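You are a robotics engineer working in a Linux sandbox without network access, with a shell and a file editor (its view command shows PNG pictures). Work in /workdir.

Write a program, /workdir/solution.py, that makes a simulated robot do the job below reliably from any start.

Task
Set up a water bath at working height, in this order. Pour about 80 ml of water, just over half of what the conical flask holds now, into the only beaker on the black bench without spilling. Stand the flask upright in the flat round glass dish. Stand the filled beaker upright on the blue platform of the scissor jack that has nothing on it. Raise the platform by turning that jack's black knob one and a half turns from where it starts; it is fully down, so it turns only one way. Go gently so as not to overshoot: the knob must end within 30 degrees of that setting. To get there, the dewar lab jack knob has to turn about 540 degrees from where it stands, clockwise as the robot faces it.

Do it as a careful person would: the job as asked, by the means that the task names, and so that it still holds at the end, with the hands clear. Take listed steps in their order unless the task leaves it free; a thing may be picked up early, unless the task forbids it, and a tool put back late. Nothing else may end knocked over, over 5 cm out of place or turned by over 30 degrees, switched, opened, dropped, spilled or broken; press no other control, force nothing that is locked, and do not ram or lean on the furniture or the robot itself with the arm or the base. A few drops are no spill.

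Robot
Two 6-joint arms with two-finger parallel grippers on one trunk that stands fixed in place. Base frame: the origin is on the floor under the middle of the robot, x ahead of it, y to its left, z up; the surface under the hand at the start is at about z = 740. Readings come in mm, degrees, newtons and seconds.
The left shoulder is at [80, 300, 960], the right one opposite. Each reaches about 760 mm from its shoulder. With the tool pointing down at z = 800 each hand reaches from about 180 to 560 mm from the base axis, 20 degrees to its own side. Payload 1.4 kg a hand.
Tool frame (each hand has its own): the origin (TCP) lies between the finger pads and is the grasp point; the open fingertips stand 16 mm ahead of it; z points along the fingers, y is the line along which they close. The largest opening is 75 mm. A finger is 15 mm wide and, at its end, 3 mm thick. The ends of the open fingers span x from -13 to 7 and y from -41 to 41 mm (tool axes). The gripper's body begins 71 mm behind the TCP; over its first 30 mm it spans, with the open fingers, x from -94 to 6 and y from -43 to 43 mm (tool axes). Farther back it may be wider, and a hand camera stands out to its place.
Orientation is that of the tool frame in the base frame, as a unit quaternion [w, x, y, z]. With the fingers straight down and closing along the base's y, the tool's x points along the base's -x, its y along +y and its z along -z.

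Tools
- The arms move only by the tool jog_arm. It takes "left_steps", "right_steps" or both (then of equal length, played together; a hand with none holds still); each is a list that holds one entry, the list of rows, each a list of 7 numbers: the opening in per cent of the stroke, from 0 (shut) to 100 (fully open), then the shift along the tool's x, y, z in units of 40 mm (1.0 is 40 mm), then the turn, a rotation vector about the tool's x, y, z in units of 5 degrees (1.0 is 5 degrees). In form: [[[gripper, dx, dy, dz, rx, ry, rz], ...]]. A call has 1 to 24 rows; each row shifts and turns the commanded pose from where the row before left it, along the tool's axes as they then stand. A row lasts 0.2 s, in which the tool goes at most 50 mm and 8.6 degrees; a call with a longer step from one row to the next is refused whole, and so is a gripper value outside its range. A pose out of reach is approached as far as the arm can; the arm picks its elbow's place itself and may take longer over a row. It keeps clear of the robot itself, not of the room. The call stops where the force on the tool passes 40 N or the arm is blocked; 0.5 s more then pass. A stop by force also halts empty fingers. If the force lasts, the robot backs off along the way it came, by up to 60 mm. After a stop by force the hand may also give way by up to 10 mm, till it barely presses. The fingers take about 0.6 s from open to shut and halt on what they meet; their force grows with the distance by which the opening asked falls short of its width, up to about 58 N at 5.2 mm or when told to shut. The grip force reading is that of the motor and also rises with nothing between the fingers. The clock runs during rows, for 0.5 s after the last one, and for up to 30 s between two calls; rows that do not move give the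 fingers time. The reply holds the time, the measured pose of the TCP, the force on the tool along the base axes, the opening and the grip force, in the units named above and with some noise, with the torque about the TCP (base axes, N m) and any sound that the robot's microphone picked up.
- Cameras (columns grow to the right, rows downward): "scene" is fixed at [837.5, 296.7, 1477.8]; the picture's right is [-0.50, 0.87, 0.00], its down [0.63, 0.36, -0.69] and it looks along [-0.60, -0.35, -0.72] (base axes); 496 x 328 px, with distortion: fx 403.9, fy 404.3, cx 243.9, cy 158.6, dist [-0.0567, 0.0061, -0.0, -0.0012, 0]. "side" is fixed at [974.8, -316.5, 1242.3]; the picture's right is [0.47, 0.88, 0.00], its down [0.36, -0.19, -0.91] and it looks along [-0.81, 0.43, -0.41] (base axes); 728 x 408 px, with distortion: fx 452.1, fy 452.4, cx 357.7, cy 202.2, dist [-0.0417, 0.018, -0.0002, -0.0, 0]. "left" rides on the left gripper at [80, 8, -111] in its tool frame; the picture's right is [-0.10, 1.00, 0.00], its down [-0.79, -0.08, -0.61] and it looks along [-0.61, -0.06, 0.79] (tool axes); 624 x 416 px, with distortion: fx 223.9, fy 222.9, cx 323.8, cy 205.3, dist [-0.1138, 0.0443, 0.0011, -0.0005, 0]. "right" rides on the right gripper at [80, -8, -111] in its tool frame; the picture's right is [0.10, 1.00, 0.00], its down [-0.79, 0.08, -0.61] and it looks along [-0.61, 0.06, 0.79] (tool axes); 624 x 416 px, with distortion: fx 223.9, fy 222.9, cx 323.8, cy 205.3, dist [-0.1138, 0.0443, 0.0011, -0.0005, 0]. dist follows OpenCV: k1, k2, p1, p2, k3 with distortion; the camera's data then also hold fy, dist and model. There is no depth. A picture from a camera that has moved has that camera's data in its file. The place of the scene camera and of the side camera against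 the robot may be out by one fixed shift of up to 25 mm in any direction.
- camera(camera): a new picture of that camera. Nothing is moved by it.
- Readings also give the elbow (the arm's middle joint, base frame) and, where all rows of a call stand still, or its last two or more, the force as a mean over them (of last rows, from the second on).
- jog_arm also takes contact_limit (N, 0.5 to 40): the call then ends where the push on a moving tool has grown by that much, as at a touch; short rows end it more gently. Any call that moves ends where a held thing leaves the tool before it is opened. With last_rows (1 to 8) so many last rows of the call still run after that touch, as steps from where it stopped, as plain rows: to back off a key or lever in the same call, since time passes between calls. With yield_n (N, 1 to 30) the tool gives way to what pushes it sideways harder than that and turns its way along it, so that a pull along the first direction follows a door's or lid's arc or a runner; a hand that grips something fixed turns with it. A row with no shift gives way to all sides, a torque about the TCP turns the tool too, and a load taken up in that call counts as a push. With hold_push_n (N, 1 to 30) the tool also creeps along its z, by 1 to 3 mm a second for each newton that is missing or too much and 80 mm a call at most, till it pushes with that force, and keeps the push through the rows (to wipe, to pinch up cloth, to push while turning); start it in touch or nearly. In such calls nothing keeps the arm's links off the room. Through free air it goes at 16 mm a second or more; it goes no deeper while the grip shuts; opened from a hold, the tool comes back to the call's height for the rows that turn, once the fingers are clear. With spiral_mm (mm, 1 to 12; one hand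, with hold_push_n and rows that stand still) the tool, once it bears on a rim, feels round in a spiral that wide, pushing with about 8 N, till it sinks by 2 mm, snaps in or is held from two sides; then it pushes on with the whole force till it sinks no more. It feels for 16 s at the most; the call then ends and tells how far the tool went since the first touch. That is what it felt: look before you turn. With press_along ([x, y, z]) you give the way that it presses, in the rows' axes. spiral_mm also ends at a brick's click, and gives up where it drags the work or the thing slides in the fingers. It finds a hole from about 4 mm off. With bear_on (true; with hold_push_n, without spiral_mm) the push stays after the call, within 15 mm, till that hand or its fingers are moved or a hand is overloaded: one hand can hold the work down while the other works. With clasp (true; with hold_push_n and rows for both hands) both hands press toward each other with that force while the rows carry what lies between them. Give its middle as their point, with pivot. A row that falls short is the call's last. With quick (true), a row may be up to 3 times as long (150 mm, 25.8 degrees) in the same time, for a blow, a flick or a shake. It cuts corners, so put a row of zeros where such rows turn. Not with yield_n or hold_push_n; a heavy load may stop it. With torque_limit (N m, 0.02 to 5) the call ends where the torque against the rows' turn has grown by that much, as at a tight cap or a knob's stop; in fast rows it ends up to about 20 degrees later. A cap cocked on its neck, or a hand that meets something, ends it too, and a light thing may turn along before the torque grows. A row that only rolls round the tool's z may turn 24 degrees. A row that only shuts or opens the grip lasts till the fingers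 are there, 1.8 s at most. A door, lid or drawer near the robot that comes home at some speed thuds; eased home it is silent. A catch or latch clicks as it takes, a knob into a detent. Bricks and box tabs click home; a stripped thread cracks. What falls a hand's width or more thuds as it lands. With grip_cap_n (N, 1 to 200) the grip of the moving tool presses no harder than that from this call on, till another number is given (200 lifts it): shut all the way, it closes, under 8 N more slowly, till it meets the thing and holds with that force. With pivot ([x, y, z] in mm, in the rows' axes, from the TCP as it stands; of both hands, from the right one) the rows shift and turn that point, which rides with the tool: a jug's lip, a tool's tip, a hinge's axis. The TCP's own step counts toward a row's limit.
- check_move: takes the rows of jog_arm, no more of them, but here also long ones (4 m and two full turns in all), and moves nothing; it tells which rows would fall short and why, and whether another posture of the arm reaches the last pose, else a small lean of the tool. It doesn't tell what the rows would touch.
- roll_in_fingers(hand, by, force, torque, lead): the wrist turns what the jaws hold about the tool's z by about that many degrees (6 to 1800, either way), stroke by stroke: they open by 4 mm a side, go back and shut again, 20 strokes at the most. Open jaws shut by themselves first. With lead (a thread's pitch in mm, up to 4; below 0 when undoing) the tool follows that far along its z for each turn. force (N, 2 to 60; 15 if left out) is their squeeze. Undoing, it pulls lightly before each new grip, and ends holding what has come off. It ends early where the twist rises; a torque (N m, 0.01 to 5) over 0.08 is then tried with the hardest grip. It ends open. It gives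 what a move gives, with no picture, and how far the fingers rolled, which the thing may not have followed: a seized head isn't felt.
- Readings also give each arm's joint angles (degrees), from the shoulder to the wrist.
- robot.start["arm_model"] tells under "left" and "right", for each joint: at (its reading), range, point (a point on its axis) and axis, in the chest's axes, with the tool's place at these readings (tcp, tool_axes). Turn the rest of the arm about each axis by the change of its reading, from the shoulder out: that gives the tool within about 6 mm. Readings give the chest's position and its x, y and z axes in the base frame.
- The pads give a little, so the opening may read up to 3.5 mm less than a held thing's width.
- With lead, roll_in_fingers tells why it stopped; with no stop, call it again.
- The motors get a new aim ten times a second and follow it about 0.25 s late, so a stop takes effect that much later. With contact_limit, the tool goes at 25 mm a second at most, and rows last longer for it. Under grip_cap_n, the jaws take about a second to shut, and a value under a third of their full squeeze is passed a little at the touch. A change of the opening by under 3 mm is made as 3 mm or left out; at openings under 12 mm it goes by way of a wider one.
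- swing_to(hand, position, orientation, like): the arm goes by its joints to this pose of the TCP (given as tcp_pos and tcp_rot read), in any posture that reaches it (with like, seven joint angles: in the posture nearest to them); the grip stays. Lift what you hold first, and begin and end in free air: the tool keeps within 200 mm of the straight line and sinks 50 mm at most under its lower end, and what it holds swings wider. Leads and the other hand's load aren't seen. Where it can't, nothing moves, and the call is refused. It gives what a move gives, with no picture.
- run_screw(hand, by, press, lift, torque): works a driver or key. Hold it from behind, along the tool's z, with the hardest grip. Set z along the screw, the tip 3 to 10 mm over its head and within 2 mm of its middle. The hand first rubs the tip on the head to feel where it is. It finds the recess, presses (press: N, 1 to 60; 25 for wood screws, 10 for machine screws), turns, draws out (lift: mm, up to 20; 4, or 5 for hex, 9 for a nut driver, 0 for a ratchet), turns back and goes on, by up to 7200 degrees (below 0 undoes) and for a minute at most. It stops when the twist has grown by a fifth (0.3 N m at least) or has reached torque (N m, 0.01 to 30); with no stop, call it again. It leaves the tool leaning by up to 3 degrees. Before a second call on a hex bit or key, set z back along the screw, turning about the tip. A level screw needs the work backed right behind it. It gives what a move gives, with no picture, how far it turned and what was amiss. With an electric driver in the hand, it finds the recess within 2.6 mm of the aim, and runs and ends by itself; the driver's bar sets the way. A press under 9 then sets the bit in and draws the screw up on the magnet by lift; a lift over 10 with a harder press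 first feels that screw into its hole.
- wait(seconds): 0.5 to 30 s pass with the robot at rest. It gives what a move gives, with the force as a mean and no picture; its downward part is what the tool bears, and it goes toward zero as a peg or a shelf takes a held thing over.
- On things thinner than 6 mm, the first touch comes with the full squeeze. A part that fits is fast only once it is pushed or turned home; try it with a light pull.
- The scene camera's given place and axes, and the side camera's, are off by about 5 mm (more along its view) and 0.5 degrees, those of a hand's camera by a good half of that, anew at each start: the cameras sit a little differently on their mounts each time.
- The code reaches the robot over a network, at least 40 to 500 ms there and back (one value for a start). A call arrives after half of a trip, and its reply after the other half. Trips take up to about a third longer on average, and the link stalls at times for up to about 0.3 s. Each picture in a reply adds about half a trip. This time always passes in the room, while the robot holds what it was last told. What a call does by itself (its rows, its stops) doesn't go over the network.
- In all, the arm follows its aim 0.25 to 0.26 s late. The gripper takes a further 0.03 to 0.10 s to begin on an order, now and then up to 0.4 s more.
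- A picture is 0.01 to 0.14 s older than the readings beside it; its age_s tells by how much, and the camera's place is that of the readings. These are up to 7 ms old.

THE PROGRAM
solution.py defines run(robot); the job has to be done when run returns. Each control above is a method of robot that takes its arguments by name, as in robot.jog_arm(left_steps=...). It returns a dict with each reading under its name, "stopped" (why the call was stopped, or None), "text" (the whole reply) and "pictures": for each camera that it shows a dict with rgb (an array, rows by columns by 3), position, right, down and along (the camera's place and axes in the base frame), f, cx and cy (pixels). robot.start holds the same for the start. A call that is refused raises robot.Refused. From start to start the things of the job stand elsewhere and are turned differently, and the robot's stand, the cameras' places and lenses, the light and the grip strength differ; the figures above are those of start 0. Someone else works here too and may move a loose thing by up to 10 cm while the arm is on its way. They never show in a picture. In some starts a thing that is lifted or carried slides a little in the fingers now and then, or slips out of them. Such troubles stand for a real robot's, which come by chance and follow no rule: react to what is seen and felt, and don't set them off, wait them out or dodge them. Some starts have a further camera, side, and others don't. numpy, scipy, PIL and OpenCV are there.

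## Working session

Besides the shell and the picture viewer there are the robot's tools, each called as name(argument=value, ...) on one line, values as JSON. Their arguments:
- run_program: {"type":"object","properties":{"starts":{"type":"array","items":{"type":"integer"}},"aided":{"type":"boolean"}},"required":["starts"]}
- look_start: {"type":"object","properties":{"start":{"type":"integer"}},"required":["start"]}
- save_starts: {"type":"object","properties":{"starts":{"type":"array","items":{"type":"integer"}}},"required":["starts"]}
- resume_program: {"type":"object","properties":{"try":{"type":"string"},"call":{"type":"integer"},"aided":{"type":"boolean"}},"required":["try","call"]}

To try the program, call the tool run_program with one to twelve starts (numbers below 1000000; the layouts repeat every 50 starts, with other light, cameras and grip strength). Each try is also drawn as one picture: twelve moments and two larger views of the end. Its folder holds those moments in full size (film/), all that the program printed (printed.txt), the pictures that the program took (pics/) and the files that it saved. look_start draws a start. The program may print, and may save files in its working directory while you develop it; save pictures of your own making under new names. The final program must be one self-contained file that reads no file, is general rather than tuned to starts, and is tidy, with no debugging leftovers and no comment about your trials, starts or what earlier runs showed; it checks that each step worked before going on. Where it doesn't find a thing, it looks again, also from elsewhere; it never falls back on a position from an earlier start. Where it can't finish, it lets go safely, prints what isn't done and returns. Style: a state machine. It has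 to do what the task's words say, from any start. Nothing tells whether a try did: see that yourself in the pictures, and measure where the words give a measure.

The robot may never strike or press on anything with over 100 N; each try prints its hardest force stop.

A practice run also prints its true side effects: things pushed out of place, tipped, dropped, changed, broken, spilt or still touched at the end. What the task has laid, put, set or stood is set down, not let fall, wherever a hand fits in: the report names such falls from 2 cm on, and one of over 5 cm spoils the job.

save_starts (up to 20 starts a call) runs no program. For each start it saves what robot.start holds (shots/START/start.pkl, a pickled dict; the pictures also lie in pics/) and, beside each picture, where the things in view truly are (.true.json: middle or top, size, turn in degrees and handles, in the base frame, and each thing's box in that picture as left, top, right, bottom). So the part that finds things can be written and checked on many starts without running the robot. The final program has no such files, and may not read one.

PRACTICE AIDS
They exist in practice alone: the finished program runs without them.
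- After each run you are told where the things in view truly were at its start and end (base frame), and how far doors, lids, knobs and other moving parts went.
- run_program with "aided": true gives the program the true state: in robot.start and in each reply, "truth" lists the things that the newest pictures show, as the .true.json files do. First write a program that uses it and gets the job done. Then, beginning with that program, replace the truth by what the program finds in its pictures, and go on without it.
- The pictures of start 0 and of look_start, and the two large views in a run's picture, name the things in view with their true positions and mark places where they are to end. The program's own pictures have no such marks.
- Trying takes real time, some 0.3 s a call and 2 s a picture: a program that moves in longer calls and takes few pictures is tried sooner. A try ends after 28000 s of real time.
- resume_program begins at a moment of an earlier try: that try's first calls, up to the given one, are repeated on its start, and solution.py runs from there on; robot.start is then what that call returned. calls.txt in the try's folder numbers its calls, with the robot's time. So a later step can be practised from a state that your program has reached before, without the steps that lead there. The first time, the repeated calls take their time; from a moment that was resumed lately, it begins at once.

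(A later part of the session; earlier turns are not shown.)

```bash
cd /workdir; mkdir -p v; cat > mont.py <<'E'
import sys,cv2,numpy as np
def mont(files,out,cols=3,w=None,labels=None):
    ims=[cv2.imread(f) if isinstance(f,str) else f for f in files]
    if w: ims=[cv2.resize(i,(w,int(i.shape[0]*w/i.shape[1])),interpolation=cv2.INTER_AREA if w<i.shape[1] else cv2.INTER_CUBIC) for i in ims]
    H=max(i.shape[0] for i in ims);W=max(i.shape[1] for i in ims)
    rows=(len(ims)+cols-1)//cols
    M=np.zeros((rows*H,cols*W,3),np.uint8)
    for k,i in enumerate(ims):
        r,c=divmod(k,cols); M[r*H:r*H+i.shape[0],c*W:c*W+i.shape[1]]=i
        if labels: cv2.putText(M,str(labels[k]),(c*W+4,r*H+16),0,0.55,(0,255,255),2)
    cv2.imwrite(out,M)
E
python3 -c "
from mont import *
S=[0,1,2,3,4,5,8,11,15,17,19,31]
mont([f'shots/{s}/pics/000_scene.png' for s in S],'v/a.png',3,labels=S,w=620)
mont([f'shots/{s}/pics/000_side.png' for s in S],'v/b.png',3,labels=S,w=620)
"
python3 -c "
import pickle
for s in range(0,60,3):
    d=pickle.load(open(f'shots/{s}/start.pkl','rb'))
    print(s,[(c,p['rgb'].shape[:2],p['f']) for c,p in d['pictures'].items()],d['pictures']['side']['position'],d['left_tcp_pos'],d['right_tcp_pos'],d['chest position'])
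"
```

```text
0 [('scene', (328, 496), 403.9), ('right', (416, 624), 223.9), ('left', (416, 624), 223.9), ('side', (408, 728), 452.1)] [ 974.8 -316.5 1242.3] [393.3, 302.9, 888.6] [397.4, -301.2, 884.4] [0.0, -0.0, 959.9]
3 [('scene', (328, 496), 427.6), ('right', (416, 624), 223.9), ('left', (416, 624), 223.9), ('side', (408, 728), 527.2)] [  73.8 -797.1 1121.7] [395.8, 301.7, 887.5] [397.4, -300.1, 884.3] [0.0, -0.1, 960.0]
6 [('scene', (328, 496), 278.3), ('right', (416, 624), 223.9), ('left', (416, 624), 223.9), ('side', (408, 728), 527.2)] [   4.1  738.7 1217.1] [396.4, 302.9, 886.1] [397.6, -300.6, 884.6] [0.2, -0.1, 959.8]
9 [('scene', (328, 496), 290.8), ('right', (416, 624), 223.9), ('left', (416, 624), 223.9), ('side', (408, 728), 527.2)] [  19.4  728.7 1167.9] [398.5, 303.5, 886.0] [397.0, -302.7, 884.4] [-0.1, 0.0, 959.9]
12 [('scene', (328, 496), 295.4), ('right', (416, 624), 223.9), ('left', (416, 624), 223.9), ('side', (408, 728), 527.2)] [ 144.7  749.8 1127.4] [396.3, 299.1, 885.3] [397.7, -299.8, 884.4] [0.1, 0.0, 960.0]
15 [('scene', (328, 496), 427.6), ('right', (416, 624), 223.9), ('left', (416, 624), 223.9), ('side', (408, 728), 527.2)] [1107.1  261.1 1292.6] [398.4, 300.3, 886.9] [398.8, -301.7, 885.6] [-0.0, -0.0, 960.1]
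18 [('scene', (328, 496), 282.9), ('right', (416, 624), 223.9), ('left', (416, 624), 223.9), ('side', (408, 728), 527.2)] [ 881.3  659.  1227.5] [392.8, 302.1, 888.9] [397.0, -302.4, 884.6] [-0.0, -0.1, 959.9]
21 [('scene', (328, 496), 427.6), ('right', (416, 624), 223.9), ('left', (416, 624), 223.9), ('side', (408, 728), 527.2)] [ -35.2  668.2 1252.5] [398.7, 303.2, 885.1] [397.5, -299.6, 884.7] [0.2, 0.1, 960.3]
24 [('scene', (328, 496), 423.8), ('right', (416, 624), 223.9), ('left', (416, 624), 223.9), ('side', (408, 728), 527.2)] [ 104.4  724.3 1290.9] [395.4, 299.2, 887.2] [396.2, -299.7, 884.1] [0.1, -0.1, 959.9]
27 [('scene', (328, 496), 427.6), ('right', (416, 624), 223.9), ('left', (416, 624), 223.9), ('side', (408, 728), 527.1)] [1195.  -263.2 1158.5] [397.5, 300.0, 885.9] [398.0, -302.9, 885.6] [-0.1, 0.0, 959.8]
30 [('scene', (328, 496), 410.1), ('right', (416, 624), 223.9), ('left', (416, 624), 223.9), ('side', (408, 728), 527.2)] [  49.6  763.5 1179. ] [398.6, 300.8, 885.7] [398.2, -299.2, 884.4] [-0.1, 0.0, 959.9]
33 [('scene', (328, 496), 427.6), ('right', (416, 624), 223.9), ('left', (416, 624), 223.9), ('side', (408, 728), 527.2)] [1018.2  918.5 1240.3] [399.0, 301.7, 885.2] [397.0, -300.1, 884.3] [0.1, -0.1, 960.0]
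36 [('scene', (328, 496), 350.5), ('right', (416, 624), 223.9), ('left', (416, 624), 223.9), ('side', (408, 728), 527.2)] [ -192.1 -1357.7  1557.4] [397.0, 301.3, 884.4] [399.1, -302.4, 884.5] [0.0, 0.1, 960.0]
39 [('scene', (328, 496), 427.6), ('right', (416, 624), 223.9), ('left', (416, 624), 223.9), ('side', (408, 728), 527.2)] [1057.6  305.7 1187.7] [396.4, 302.8, 884.4] [398.0, -299.9, 883.2] [0.1, -0.2, 959.9]
42 [('scene', (328, 496), 291.3), ('right', (416, 624), 223.9), ('left', (416, 624), 223.9), ('side', (408, 728), 527.2)] [ 145.8  731.2 1091.1] [397.7, 300.5, 884.9] [394.1, -302.1, 884.4] [-0.1, -0.1, 960.0]
45 [('scene', (328, 496), 427.6), ('right', (416, 624), 223.9), ('left', (416, 624), 223.9), ('side', (408, 728), 527.2)] [  11.4  765.6 1151. ] [398.3, 299.5, 886.0] [398.3, -299.7, 884.7] [-0.0, -0.1, 959.9]
48 [('scene', (328, 496), 392.1), ('right', (416, 624), 223.9), ('left', (416, 624), 223.9), ('side', (408, 728), 527.2)] [  512.5 -1523.8  1280.7] [397.8, 298.5, 885.0] [397.8, -299.3, 884.2] [0.0, -0.1, 960.0]
51 [('scene', (328, 496), 427.6), ('right', (416, 624), 223.9), ('left', (416, 624), 223.9), ('side', (408, 728), 527.2)] [  71.8 1085.  1346.3] [392.7, 302.5, 891.3] [398.6, -302.7, 884.8] [-0.0, -0.1, 959.9]
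54 [('scene', (328, 496), 427.6), ('right', (416, 624), 223.9), ('left', (416, 624), 223.9), ('side', (408, 728), 474.6)] [1003.9 -349.4 1107.1] [394.6, 296.9, 886.9] [397.4, -302.9, 884.6] [0.1, 0.0, 960.1]
57 [('scene', (328, 496), 312.9), ('right', (416, 624), 223.9), ('left', (416, 624), 223.9), ('side', (408, 728), 508.6)] [ 106.3  762.2 1090.2] [396.5, 300.1, 885.7] [397.7, -302.5, 884.6] [0.1, -0.1, 959.9]
```

View /workdir/v/a.png

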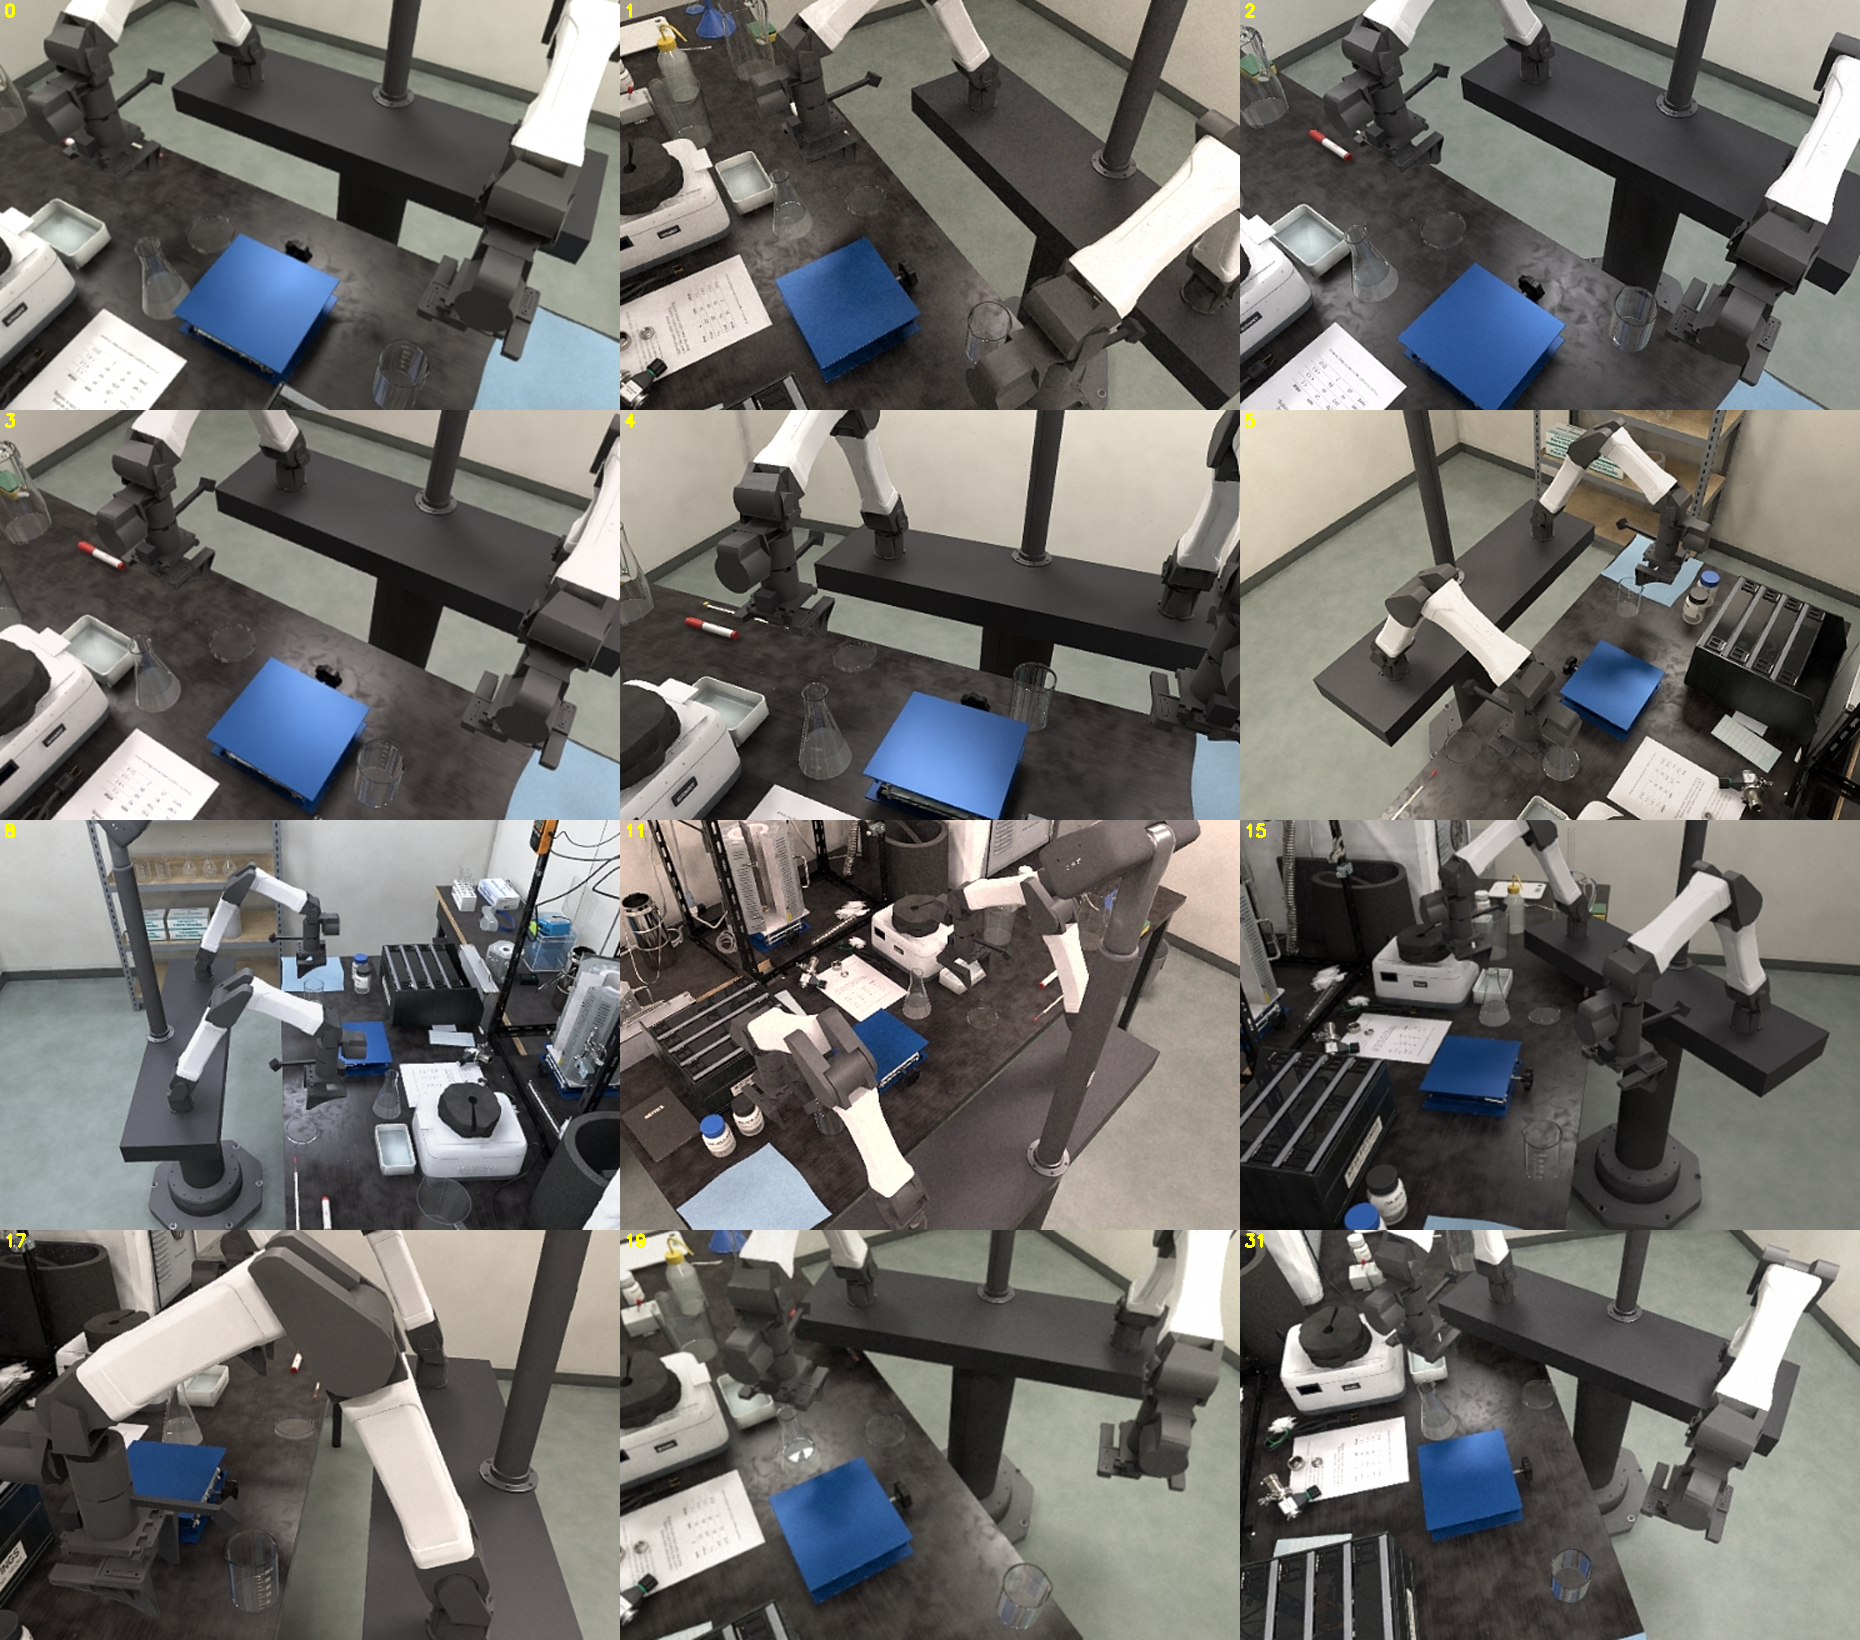

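View /workdir/v/b.png

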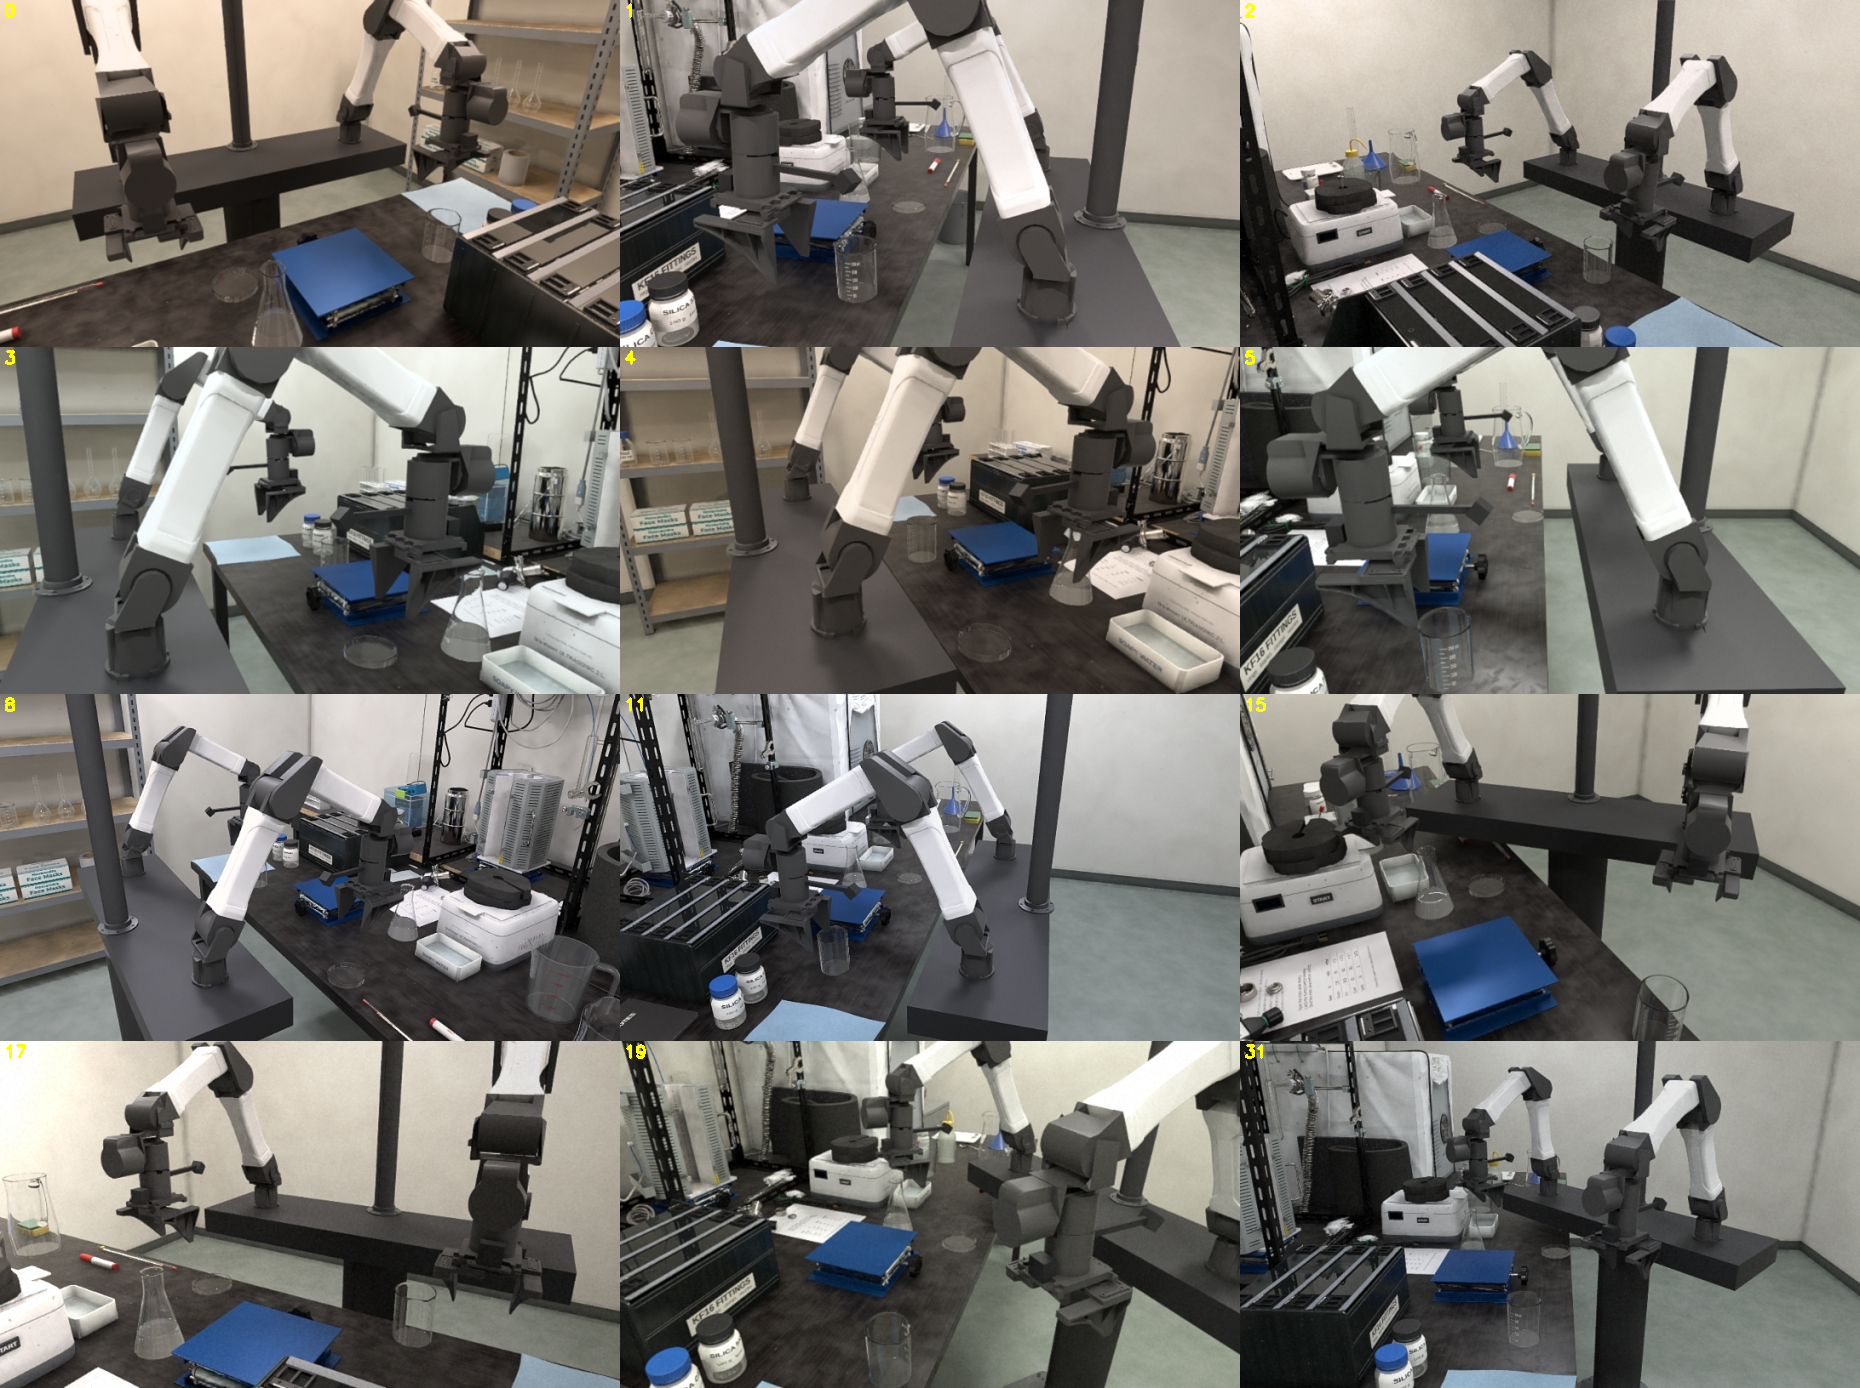

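```bash
cd /workdir; python3 -c "
from mont import *
S=[1,4,12,19]
mont([f'shots/{s}/pics/000_{h}.png' for s in S for h in ('left','right')],'v/a.png',2,labels=[s for s in S for h in 'lr'])
a=cv2.imread('shots/1/pics/000_side.png')[60:380,20:340]; b=cv2.imread('shots/3/pics/000_side.png')[60:380,380:700]; c=cv2.imread('shots/17/pics/000_side.png')[60:380,400:720]
mont([a,b,c],'v/b.png',3,w=640)
"
cat > solution.py <<'E'
import numpy as np, time, pickle
def run(robot):
    print([a for a in dir(robot) if not a.startswith('_')])
    def show(r):
        print(r['text']); print({k:v for k,v in r.items() if k not in('text','pictures')}); print(list(r.get('pictures',{}).keys())); print('---')
    t=time.time()
    show(robot.jog_arm(left_steps=[[[100,0,0,-0.5,0,0,0]]*4]))
    print(time.time()-t); t=time.time()
    show(robot.jog_arm(left_steps=[[[100,0,0,0,0,0,0]]*2]))
    print(time.time()-t); t=time.time()
    show(robot.jog_arm(left_steps=[[[100,0,0,0,0,0,0]]*2]))
    show(robot.jog_arm(left_steps=[[[100,0,0,0.05,0,0,0]]*1]))
    show(robot.jog_arm(left_steps=[[[100,0,0,0.05,0,0,0]]*1]))
    show(robot.jog_arm(left_steps=[[[100,0,0,0.05,0,0,0]]*1]))
    print(time.time()-t); t=time.time()
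    show(robot.camera(camera='left'))
    print(time.time()-t); t=time.time()
    show(robot.check_move(left_steps=[[[100,-10,0,0,0,0,0]]]))
    show(robot.swing_to(hand='right',position=[400,-250,1000],orientation=[0,0,1,0]))
    show(robot.wait(seconds=1))
    print(time.time()-t); t=time.time()
    print(robot.start.get('truth'))
E
```

```text
(no output)
```

View /workdir/v/a.png

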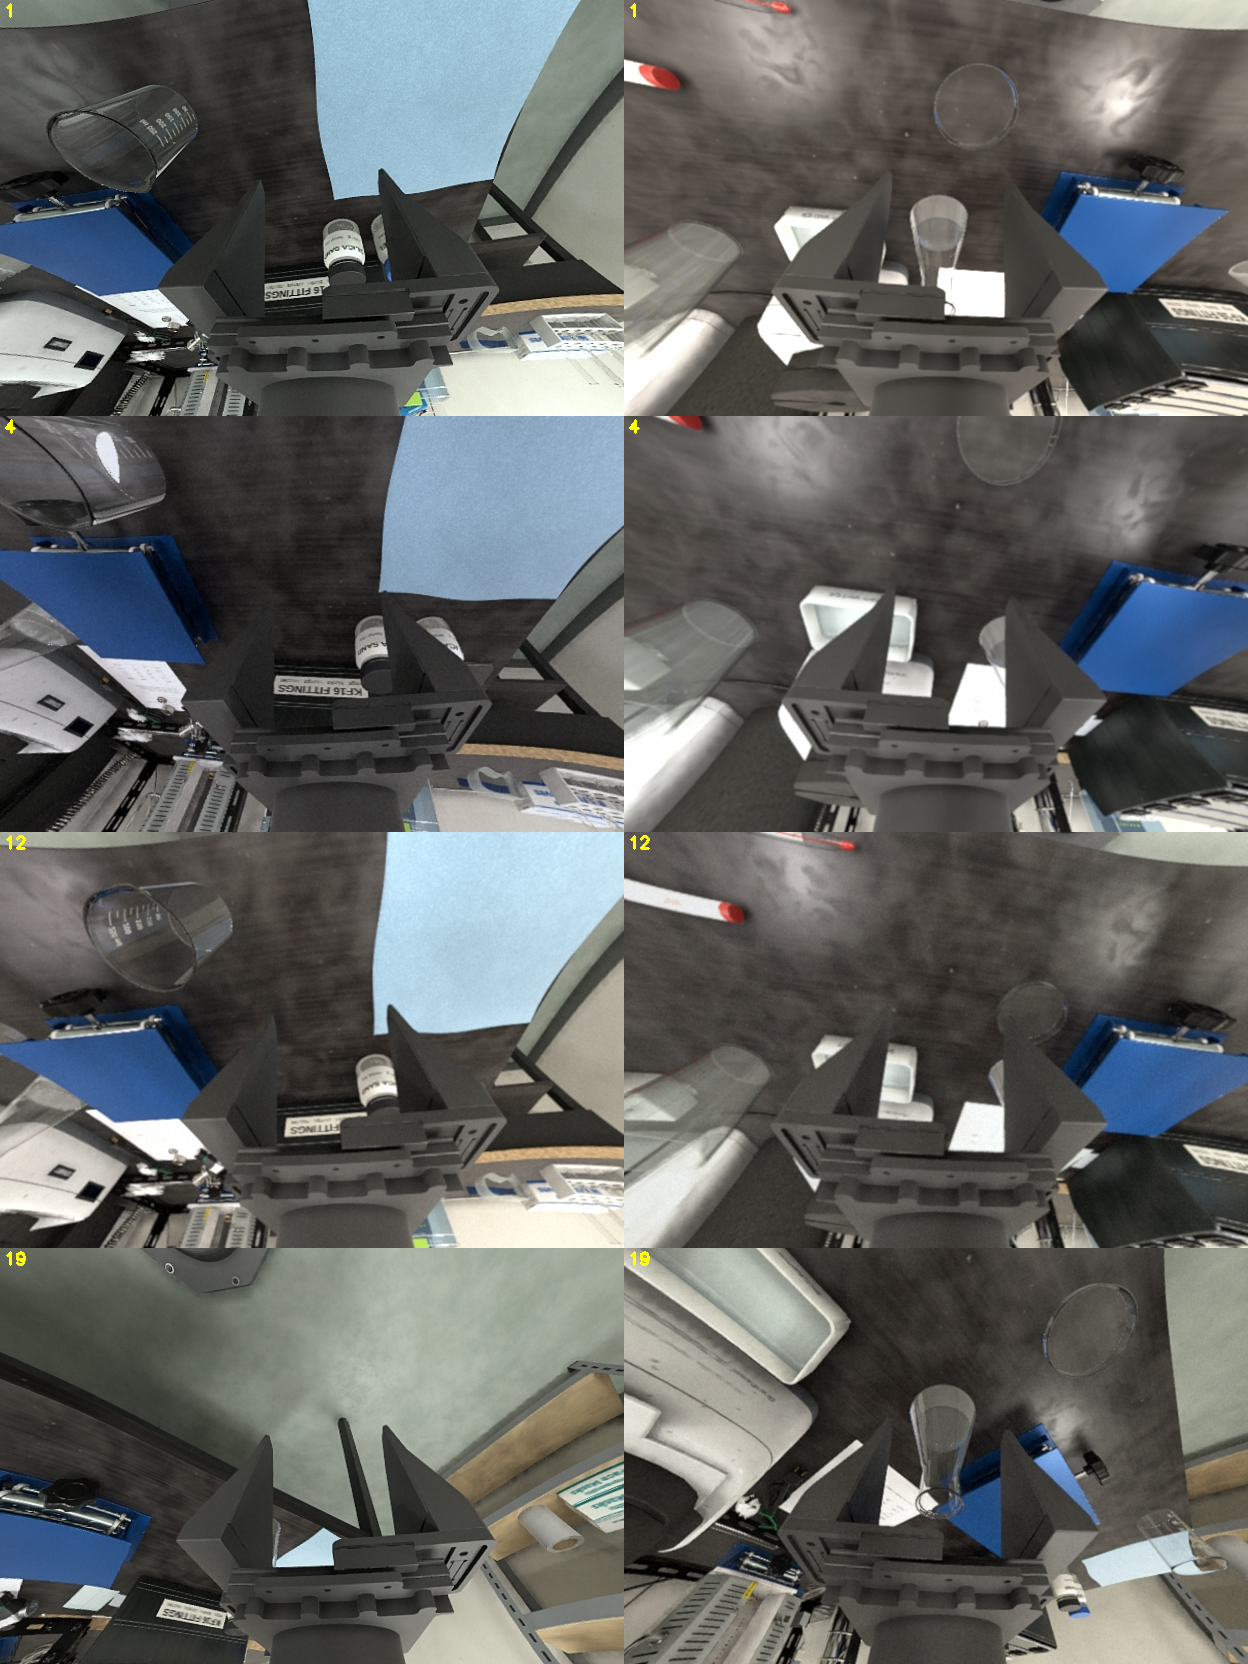

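View /workdir/v/b.png

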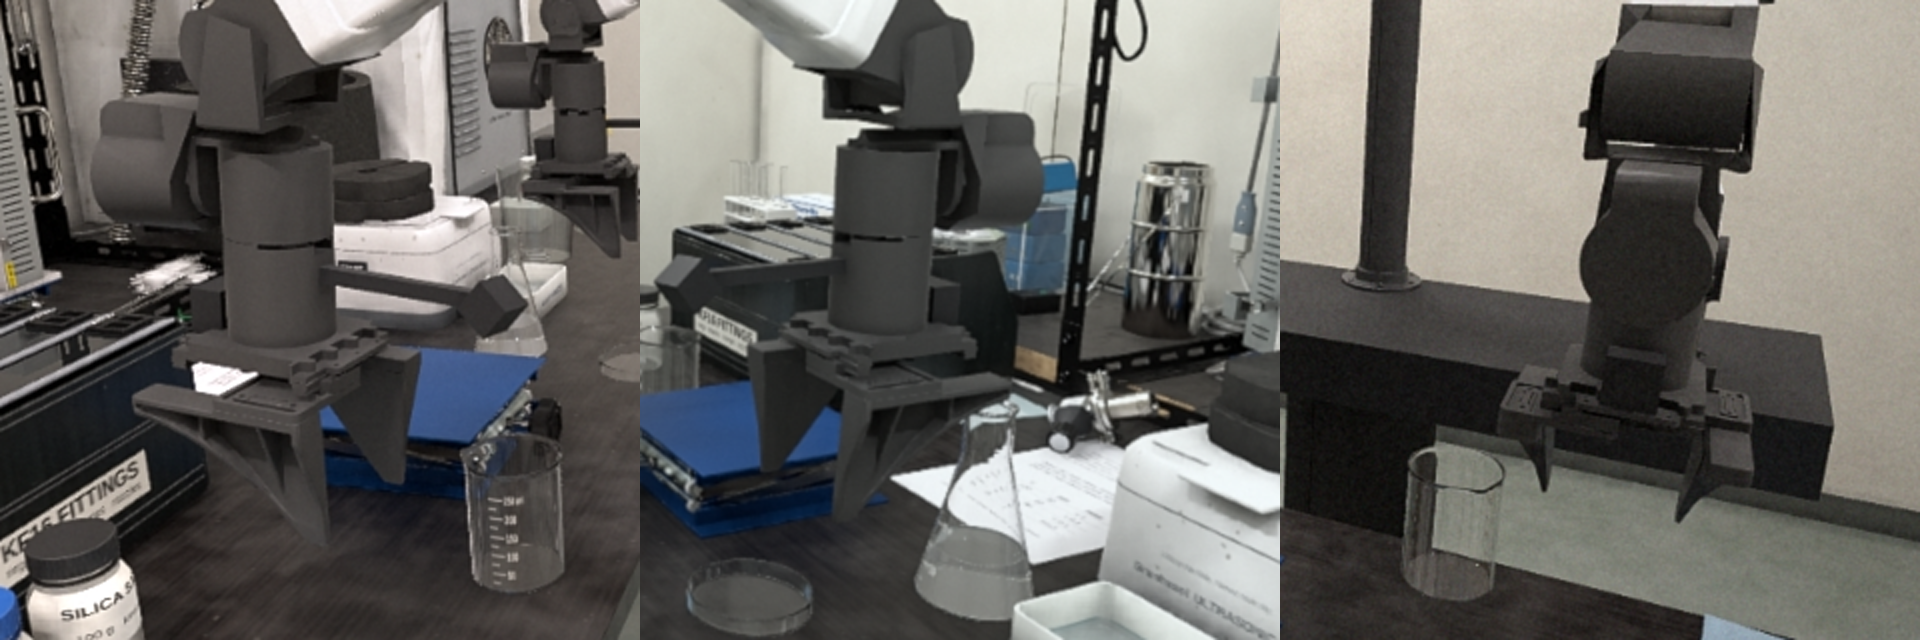

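run_program(starts=[0], aided=true)

```text
start 0: the program ran to its end; ended at 9 s after 10 calls; force stops 0; side effects: none; picture: runs/004_start0/film.png
truly, at the start (base frame, mm): conical flask middle [536.0, -155.0, 812.0], turned -92.0 degrees; lab beaker middle [490.0, 248.0, 787.0], turned -87.0 degrees; petri dish middle [384.0, -174.0, 747.0], turned -127.0 degrees; dewar lab jack top top [480.0, 0.0, 796.0], turned -90.0 degrees; dewar lab jack knob middle [383.0, 0.0, 768.0], turned to -0.0 degrees (shut 0.0, open 5040.0); lid middle [540.0, 360.0, 829.0], turned -90.0 degrees; silica sand jar middle [540.0, 360.0, 786.0], turned -90.0 degrees; lid middle [540.0, 440.0, 829.0], turned -90.0 degrees; soapy water tray middle [528.0, -400.0, 761.0], turned -90.0 degrees; silica gel jar middle [540.0, 440.0, 786.0], turned -90.0 degrees; wiping cloth middle [357.0, 478.0, 741.0], its own corners [[234.0, 604.0, 741.0], [230.0, 365.0, 741.0], [471.0, 358.0, 741.0], [476.0, 597.0, 741.0]], 100% lying open; front organiser lid middle [647.0, 277.0, 896.0], turned to -0.0 degrees (shut 0.0, open 100.0); second organiser lid middle [704.0, 277.0, 896.0], turned to -0.0 degrees (shut 0.0, open 100.0); ultrasonic cleaner start key middle [704.0, -293.0, 815.0], slid to -0.0 (shut 0.0, open 2.0); lab thermometer middle [260.0, -550.0, 745.0], turned -90.0 degrees; dewar lab jack thrust collar middle [390.0, 0.0, 768.0], slid to -0.0 (shut -2.0, open 70.0)
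truly, at the end (base frame, mm): conical flask middle [536.0, -155.0, 812.0], turned -92.0 degrees; lab beaker middle [490.0, 248.0, 787.0], turned -87.0 degrees; petri dish middle [384.0, -174.0, 747.0], turned -127.0 degrees; dewar lab jack top top [480.0, 0.0, 796.0], turned -90.0 degrees; dewar lab jack knob middle [383.0, 0.0, 768.0], turned to -0.0 degrees (shut 0.0, open 5040.0); lid middle [540.0, 360.0, 829.0], turned -90.0 degrees; lid middle [540.0, 440.0, 829.0], turned -90.0 degrees; silica sand jar middle [540.0, 360.0, 786.0], turned -90.0 degrees; front organiser lid middle [647.0, 277.0, 896.0], turned to -0.0 degrees (shut 0.0, open 100.0); silica gel jar middle [540.0, 440.0, 786.0], turned -90.0 degrees; wiping cloth middle [357.0, 478.0, 741.0], its own corners [[234.0, 604.0, 741.0], [230.0, 365.0, 741.0], [471.0, 358.0, 741.0], [476.0, 597.0, 741.0]], 100% lying open; soapy water tray middle [528.0, -400.0, 761.0], turned -90.0 degrees; second organiser lid middle [704.0, 277.0, 896.0], turned to -0.0 degrees (shut 0.0, open 100.0); dewar lab jack platform middle [480.0, 0.0, 793.0], slid to -0.0 (shut 0.0, open 126.0); dewar lab jack thrust collar middle [390.0, 0.0, 768.0], slid to -0.0 (shut -2.0, open 70.0); dewar lab jack lower inner arm middle [436.0, 0.0, 764.0], turned to -0.0 degrees (shut -2.0, open 62.0)
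truly, parts that move: dewar lab jack knob turns from 0 (shut) to 5040 (open) degrees: -0 at the start, -0 to -0 on the way, -0 at the end; front organiser lid turns from 0 (shut) to 100 (open) degrees: -0 at the start, -0 to -0 on the way, -0 at the end; second organiser lid turns from 0 (shut) to 100 (open) degrees: -0 at the start, -0 to -0 on the way, -0 at the end; ultrasonic cleaner start key slides from 0 (shut) to 2 (open) mm: -0 at the start, -0 to -0 on the way, -0 at the end; dewar lab jack thrust collar slides from -2 (shut) to 70 (open) mm: -0 at the start, -0 to -0 on the way, -0 at the end; dewar lab jack platform slides from 0 (shut) to 126 (open) mm: -0 at the start, -0 to -0 on the way, -0 at the end; dewar lab jack lower inner arm turns from -2 (shut) to 62 (open) degrees: -0 at the start, -0 to -0 on the way, -0 at the end
248.0, 787.0], 'size': [75.0, 71.0, 95.0], 'yaw': -87.0, 'tilt': 0, 'foot_top_z': [740.0, 835.0]}, {'name': 'petri dish', 'centre': [384.0, -174.0, 747.0], 'size': [88.0, 88.0, 14.0], 'yaw': -127.0, 'tilt': 0, 'foot_top_z': [740.0, 754.0]}, {'name': 'dewar lab jack top', 'top': [480.0, 0.0, 796.0], 'size': [188.0, 175.0], 'yaw': -90.0}, {'name': 'dewar lab jack knob', 'centre': [383.0, 0.0, 768.0], 'handles': [[354.0, 0.0, 768.0]], 'moves': 'turns', 'axis': [1.0, 0.0, 0.0], 'pivot': [362.0, 0.0, 768.0], 'now': -0.0, 'shut_open': [0.0, 5040.0]}, {'name': 'lid', 'centre': [540.0, 360.0, 829.0], 'size': [51.0, 51.0, 15.0], 'yaw': -90.0, 'tilt': 0, 'foot_top_z': [821.0, 836.0]}, {'name': 'silica sand jar', 'centre': [540.0, 360.0, 786.0], 'size': [60.0, 60.0, 93.0], 'yaw': -90.0, 'tilt': 0, 'foot_top_z': [740.0, 833.0]}, {'name': 'lid', 'centre': [540.0, 440.0, 829.0], 'size': [51.0, 51.0, 15.0], 'yaw': -90.0, 'tilt': 0, 'foot_top_z':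 [821.0, 836.0]}, {'name': 'soapy water tray', 'centre': [528.0, -400.0, 761.0], 'size': [140.0, 88.0, 42.0], 'yaw': -90.0, 'tilt': 0, 'foot_top_z': [740.0, 782.0]}, {'name': 'silica gel jar', 'centre': [540.0, 440.0, 786.0], 'size': [60.0, 60.0, 93.0], 'yaw': -90.0, 'tilt': 0, 'foot_top_z': [740.0, 833.0]}, {'name': 'wiping cloth', 'centre': [357.0, 478.0, 741.0], 'corners': [[471.0, 358.0, 741.0], [476.0, 597.0, 741.0], [234.0, 604.0, 741.0], [230.0, 365.0, 741.0]], 'top_z': 742.0, 'own_corners': [[234.0, 604.0, 741.0], [230.0, 365.0, 741.0], [471.0, 358.0, 741.0], [476.0, 597.0, 741.0]], 'lies_open': 1.0}, {'name': 'front organiser lid', 'centre': [647.0, 277.0, 896.0], 'handles': [[621.0, 277.0, 899.0]], 'moves': 'turns', 'axis': [0.0, 1.0, 0.0], 'pivot': [671.0, 420.0, 898.0], 'now': -0.0, 'shut_open': [0.0, 100.0]}, {'name': 'second organiser lid', 'centre': [704.0, 277.0, 896.0], 'handles': [[678.0, 277.0, 899.0]], 'moves': 'turns', 'axis': [0.0, 1.0, 0.0], 'pivot': [728.0, 420.0, 898.0], 'now': -0.0, 'shut_open': [0.0, 100.0]}, {'name': 'ultrasonic cleaner start key', 'centre': [704.0, -293.0, 815.0], 'handles': [[704.0, -291.0, 815.0]], 'moves': 'slides', 'axis': [-0.03, -1.0, 0.0], 'now': -0.0, 'shut_open': [0.0, 2.0]}, {'name': 'lab thermometer', 'centre': [260.0, -550.0, 745.0], 'size': [300.0, 11.0, 11.0], 'yaw': -90.0, 'tilt': 0, 'foot_top_z': [740.0, 751.0]}, {'name': 'dewar lab jack thrust collar', 'centre': [390.0, 0.0, 768.0], 'moves': 'slides', 'axis': [0.12, 0.0, 0.99], 'now': -0.0, 'shut_open': [-2.0, 70.0]}]
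```

```bash
cd /workdir; ls runs runs/004_start0 runs/004_start0/pics; cat runs/004_start0/calls.txt; grep -v "^{'\|^\[{" runs/004_start0/printed.txt | cut -c1-420 | grep -v "chest\|elbow" | head -150; grep "^{'" runs/004_start0/printed.txt | cut -c1-700 | sed -n '1p;8p'
```

```text
runs:
004_start0

runs/004_start0:
calls.txt
film
film.png
pics
printed.txt
solution.py

runs/004_start0/pics:
000_left.json
000_left.png
000_right.json
000_right.png
000_scene.json
000_scene.png
000_side.json
000_side.png
008_left.json
008_left.png
1 1.4 s jog_arm
2 2.4 s jog_arm
3 3.3 s jog_arm
4 4.1 s jog_arm
5 4.9 s jog_arm
6 5.7 s jog_arm
7 5.8 s camera
8 5.9 s check_move
9 6.9 s swing_to
10 8.7 s wait
['Refused', 'start']
time_s: 1.4
left_tcp_pos: [395.3, 304.0, 963.0]
left_tcp_rot: [-0.016, -0.002, 1.0, 0.003]
left_contact_force: [-2.0, -0.6, -3.7]
left_ft_torque: [0.0, -0.06, 0.01]
left_grip_width: 75.0
left_gripper_force: 0.1
left_joint angles: [-0.5, 25.8, 0.0, 77.0, 79.0, 90.3, -0.2]
right_tcp_pos: [397.4, -301.2, 884.4]
right_tcp_rot: [0.001, -0.003, 1.0, -0.003]
right_contact_force: [0.2, -0.5, 0.9]
right_ft_torque: [0.04, 0.02, -0.01]
right_grip_width: 75.0
right_gripper_force: 0.1
right_joint angles: [0.0, 26.8, 0.0, 93.3, 59.9, 90.4, -0.3]
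left joints allow a turn about the tool's z of: [120.0, -120.0]
[]
---
0.5038073062896729
time_s: 2.4
left_tcp_pos: [395.6, 303.2, 963.3]
left_tcp_rot: [-0.016, -0.001, 1.0, 0.003]
left_contact_force: [-0.7, 0.6, -1.2]
left_mean force: [-0.26, -0.14, -1.9]
left_ft_torque: [-0.01, -0.02, -0.04]
left_grip_width: 75.0
left_gripper_force: 0.1
left_joint angles: [-0.4, 25.8, 0.0, 77.0, 79.0, 90.3, -0.2]
right_tcp_pos: [397.4, -301.2, 884.4]
right_tcp_rot: [0.001, -0.003, 1.0, -0.003]
right_contact_force: [0.4, 0.9, 0.1]
right_mean force: [0.33, -0.34, 0.05]
right_ft_torque: [0.01, 0.0, -0.01]
right_grip_width: 75.0
right_gripper_force: 0.1
right_joint angles: [0.0, 26.8, 0.0, 93.3, 59.9, 90.4, -0.3]
left joints allow a turn about the tool's z of: [120.0, -120.0]
[]
---
0.2964293956756592
time_s: 3.3
left_tcp_pos: [395.6, 303.2, 963.4]
left_tcp_rot: [-0.016, -0.001, 1.0, 0.003]
left_contact_force: [-0.4, 0.4, -2.3]
left_mean force: [-0.35, 0.26, -1.78]
left_ft_torque: [0.0, 0.0, 0.03]
left_grip_width: 75.0
left_gripper_force: 0.1
left_joint angles: [-0.4, 25.8, 0.0, 77.0, 79.0, 90.3, -0.2]
right_tcp_pos: [397.4, -301.2, 884.3]
right_tcp_rot: [0.001, -0.003, 1.0, -0.003]
right_contact_force: [-0.3, 0.8, -0.6]
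right_mean force: [-0.16, -0.4, 0.17]
right_ft_torque: [0.0, 0.02, 0.03]
right_grip_width: 75.0
right_gripper_force: 0.1
right_joint angles: [0.0, 26.8, 0.0, 93.3, 59.9, 90.4, -0.3]
left joints allow a turn about the tool's z of: [120.0, -120.0]
[]
---
time_s: 4.1
left_tcp_pos: [396.0, 303.6, 963.5]
left_tcp_rot: [-0.014, -0.002, 1.0, 0.003]
left_contact_force: [6.9, -1.0, 1.8]
left_ft_torque: [-0.01, 0.07, 0.03]
left_grip_width: 75.0
left_gripper_force: 0.1
left_joint angles: [-0.4, 25.7, 0.0, 77.0, 78.9, 90.3, -0.2]
right_tcp_pos: [397.4, -301.2, 884.4]
right_tcp_rot: [0.001, -0.003, 1.0, -0.003]
right_contact_force: [-0.3, -0.8, -0.7]
right_ft_torque: [-0.05, 0.01, -0.03]
right_grip_width: 75.0
right_gripper_force: 0.0
right_joint angles: [0.0, 26.8, 0.0, 93.3, 59.9, 90.4, -0.3]
left joints allow a turn about the tool's z of: [120.0, -120.0]
[]
---
time_s: 4.9
left_tcp_pos: [395.3, 303.4, 962.1]
left_tcp_rot: [-0.013, -0.002, 1.0, 0.003]
left_contact_force: [1.3, 0.4, 1.6]
left_ft_torque: [0.01, 0.13, 0.03]
left_grip_width: 75.0
left_gripper_force: 0.0
left_joint angles: [-0.4, 25.4, 0.0, 77.7, 78.4, 90.3, -0.2]
right_tcp_pos: [397.4, -301.2, 884.3]
right_tcp_rot: [0.001, -0.003, 1.0, -0.003]
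right_contact_force: [0.8, -0.3, 0.5]
right_ft_torque: [-0.01, -0.02, -0.03]
right_grip_width: 75.0
right_gripper_force: 0.1
right_joint angles: [0.0, 26.8, 0.0, 93.3, 59.9, 90.4, -0.3]
left joints allow a turn about the tool's z of: [120.0, -120.0]
[]
---
time_s: 5.7
left_tcp_pos: [395.1, 302.7, 959.8]
left_tcp_rot: [-0.012, -0.001, 1.0, 0.003]
left_contact_force: [4.8, 0.7, 1.7]
left_ft_torque: [0.03, 0.04, -0.02]
left_grip_width: 75.0
left_gripper_force: 0.1
left_joint angles: [-0.3, 25.3, 0.0, 78.5, 77.7, 90.3, -0.2]
right_tcp_pos: [397.4, -301.2, 884.3]
right_tcp_rot: [0.001, -0.003, 1.0, -0.003]
right_contact_force: [0.8, -0.6, 0.9]
right_ft_torque: [0.01, 0.01, 0.02]
right_grip_width: 75.0
right_gripper_force: 0.1
right_joint angles: [0.0, 26.8, 0.0, 93.3, 59.9, 90.4, -0.3]
left joints allow a turn about the tool's z of: [120.0, -120.0]
[]
---
1.1318168640136719
taken
['left']
---
0.6191577911376953
left hand would fall short: row 1 (row 1: joint 4 at its end (1 is at the shoulder); short by 331.0 mm and 0.0 degrees; no clear posture reaches the last pose from here)
[]
---
time_s: 6.9
left_tcp_pos: [395.0, 302.8, 959.7]
left_tcp_rot: [-0.012, -0.001, 1.0, 0.003]
left_contact_force: [4.6, -0.9, 0.9]
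left_ft_torque: [0.0, 0.02, -0.05]
left_grip_width: 75.0
left_gripper_force: 0.0
left_joint angles: [-0.3, 25.3, 0.0, 78.5, 77.7, 90.3, -0.2]
right_tcp_pos: [398.7, -251.6, 998.0]
right_tcp_rot: [-0.004, -0.003, 1.0, -0.002]
right_contact_force: [-5.2, -1.1, -3.9]
right_ft_torque: [-0.04, -0.06, 0.09]
right_grip_width: 75.0
right_gripper_force: 0.0
right_joint angles: [7.3, 26.8, 0.0, 67.3, 86.4, 90.1, 7.0]
[]
---
time_s: 8.7
left_tcp_pos: [394.9, 302.7, 959.7]
left_tcp_rot: [-0.012, -0.001, 1.0, 0.003]
left_contact_force: [4.4, 0.2, 0.9]
left_mean force: [4.21, 0.52, 1.11]
left_ft_torque: [0.01, 0.06, -0.02]
left_grip_width: 75.0
left_gripper_force: 0.1
left_joint angles: [-0.3, 25.3, 0.0, 78.5, 77.7, 90.3, -0.2]
right_tcp_pos: [398.8, -251.6, 998.1]
{'stopped': None, 'time_s': 1.4, 'left_tcp_pos': [395.3, 304.0, 963.0], 'left_tcp_rot': [-0.016, -0.002, 1.0, 0.003], 'left_contact_force': [-2.0, -0.6, -3.7], 'left_ft_torque': [0.0, -0.06, 0.01], 'left_grip_width': 75.0, 'left_gripper_force': 0.1, 'left_joint angles': [-0.5, 25.8, 0.0, 77.0, 79.0, 90.3, -0.2], 'left_elbow': [195.1, 301.0, 1198.0], 'right_tcp_pos': [397.4, -301.2, 884.4], 'right_tcp_rot': [0.001, -0.003, 1.0, -0.003], 'right_contact_force': [0.2, -0.5, 0.9], 'right_ft_torque': [0.04, 0.02, -0.01], 'right_grip_width': 75.0, 'right_gripper_force': 0.1, 'right_joint angles': [0.0, 26.8, 0.0, 93.3, 59.9, 90.4, -0.3], 'right_elbow': [199.0, -300.1, 1195.9], "left joints allow a 
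{'stopped': None, 'left hand would fall short': 'row 1 (row 1: joint 4 at its end (1 is at the shoulder); short by 331.0 mm and 0.0 degrees; no clear posture reaches the last pose from here)', 'truth': [{'name': 'conical flask', 'centre': [536.0, -155.0, 812.0], 'size': [84.0, 84.0, 145.0], 'yaw': -92.0, 'tilt': 0, 'foot_top_z': [740.0, 885.0]}, {'name': 'lab beaker', 'centre': [490.0, 248.0, 787.0], 'size': [75.0, 71.0, 95.0], 'yaw': -87.0, 'tilt': 0, 'foot_top_z': [740.0, 835.0]}, {'name': 'petri dish', 'centre': [384.0, -174.0, 747.0], 'size': [88.0, 88.0, 14.0], 'yaw': -127.0, 'tilt': 0, 'foot_top_z': [740.0, 754.0]}, {'name': 'dewar lab jack top', 'top': [480.0, 0.0, 796.0], 'size': [18
```

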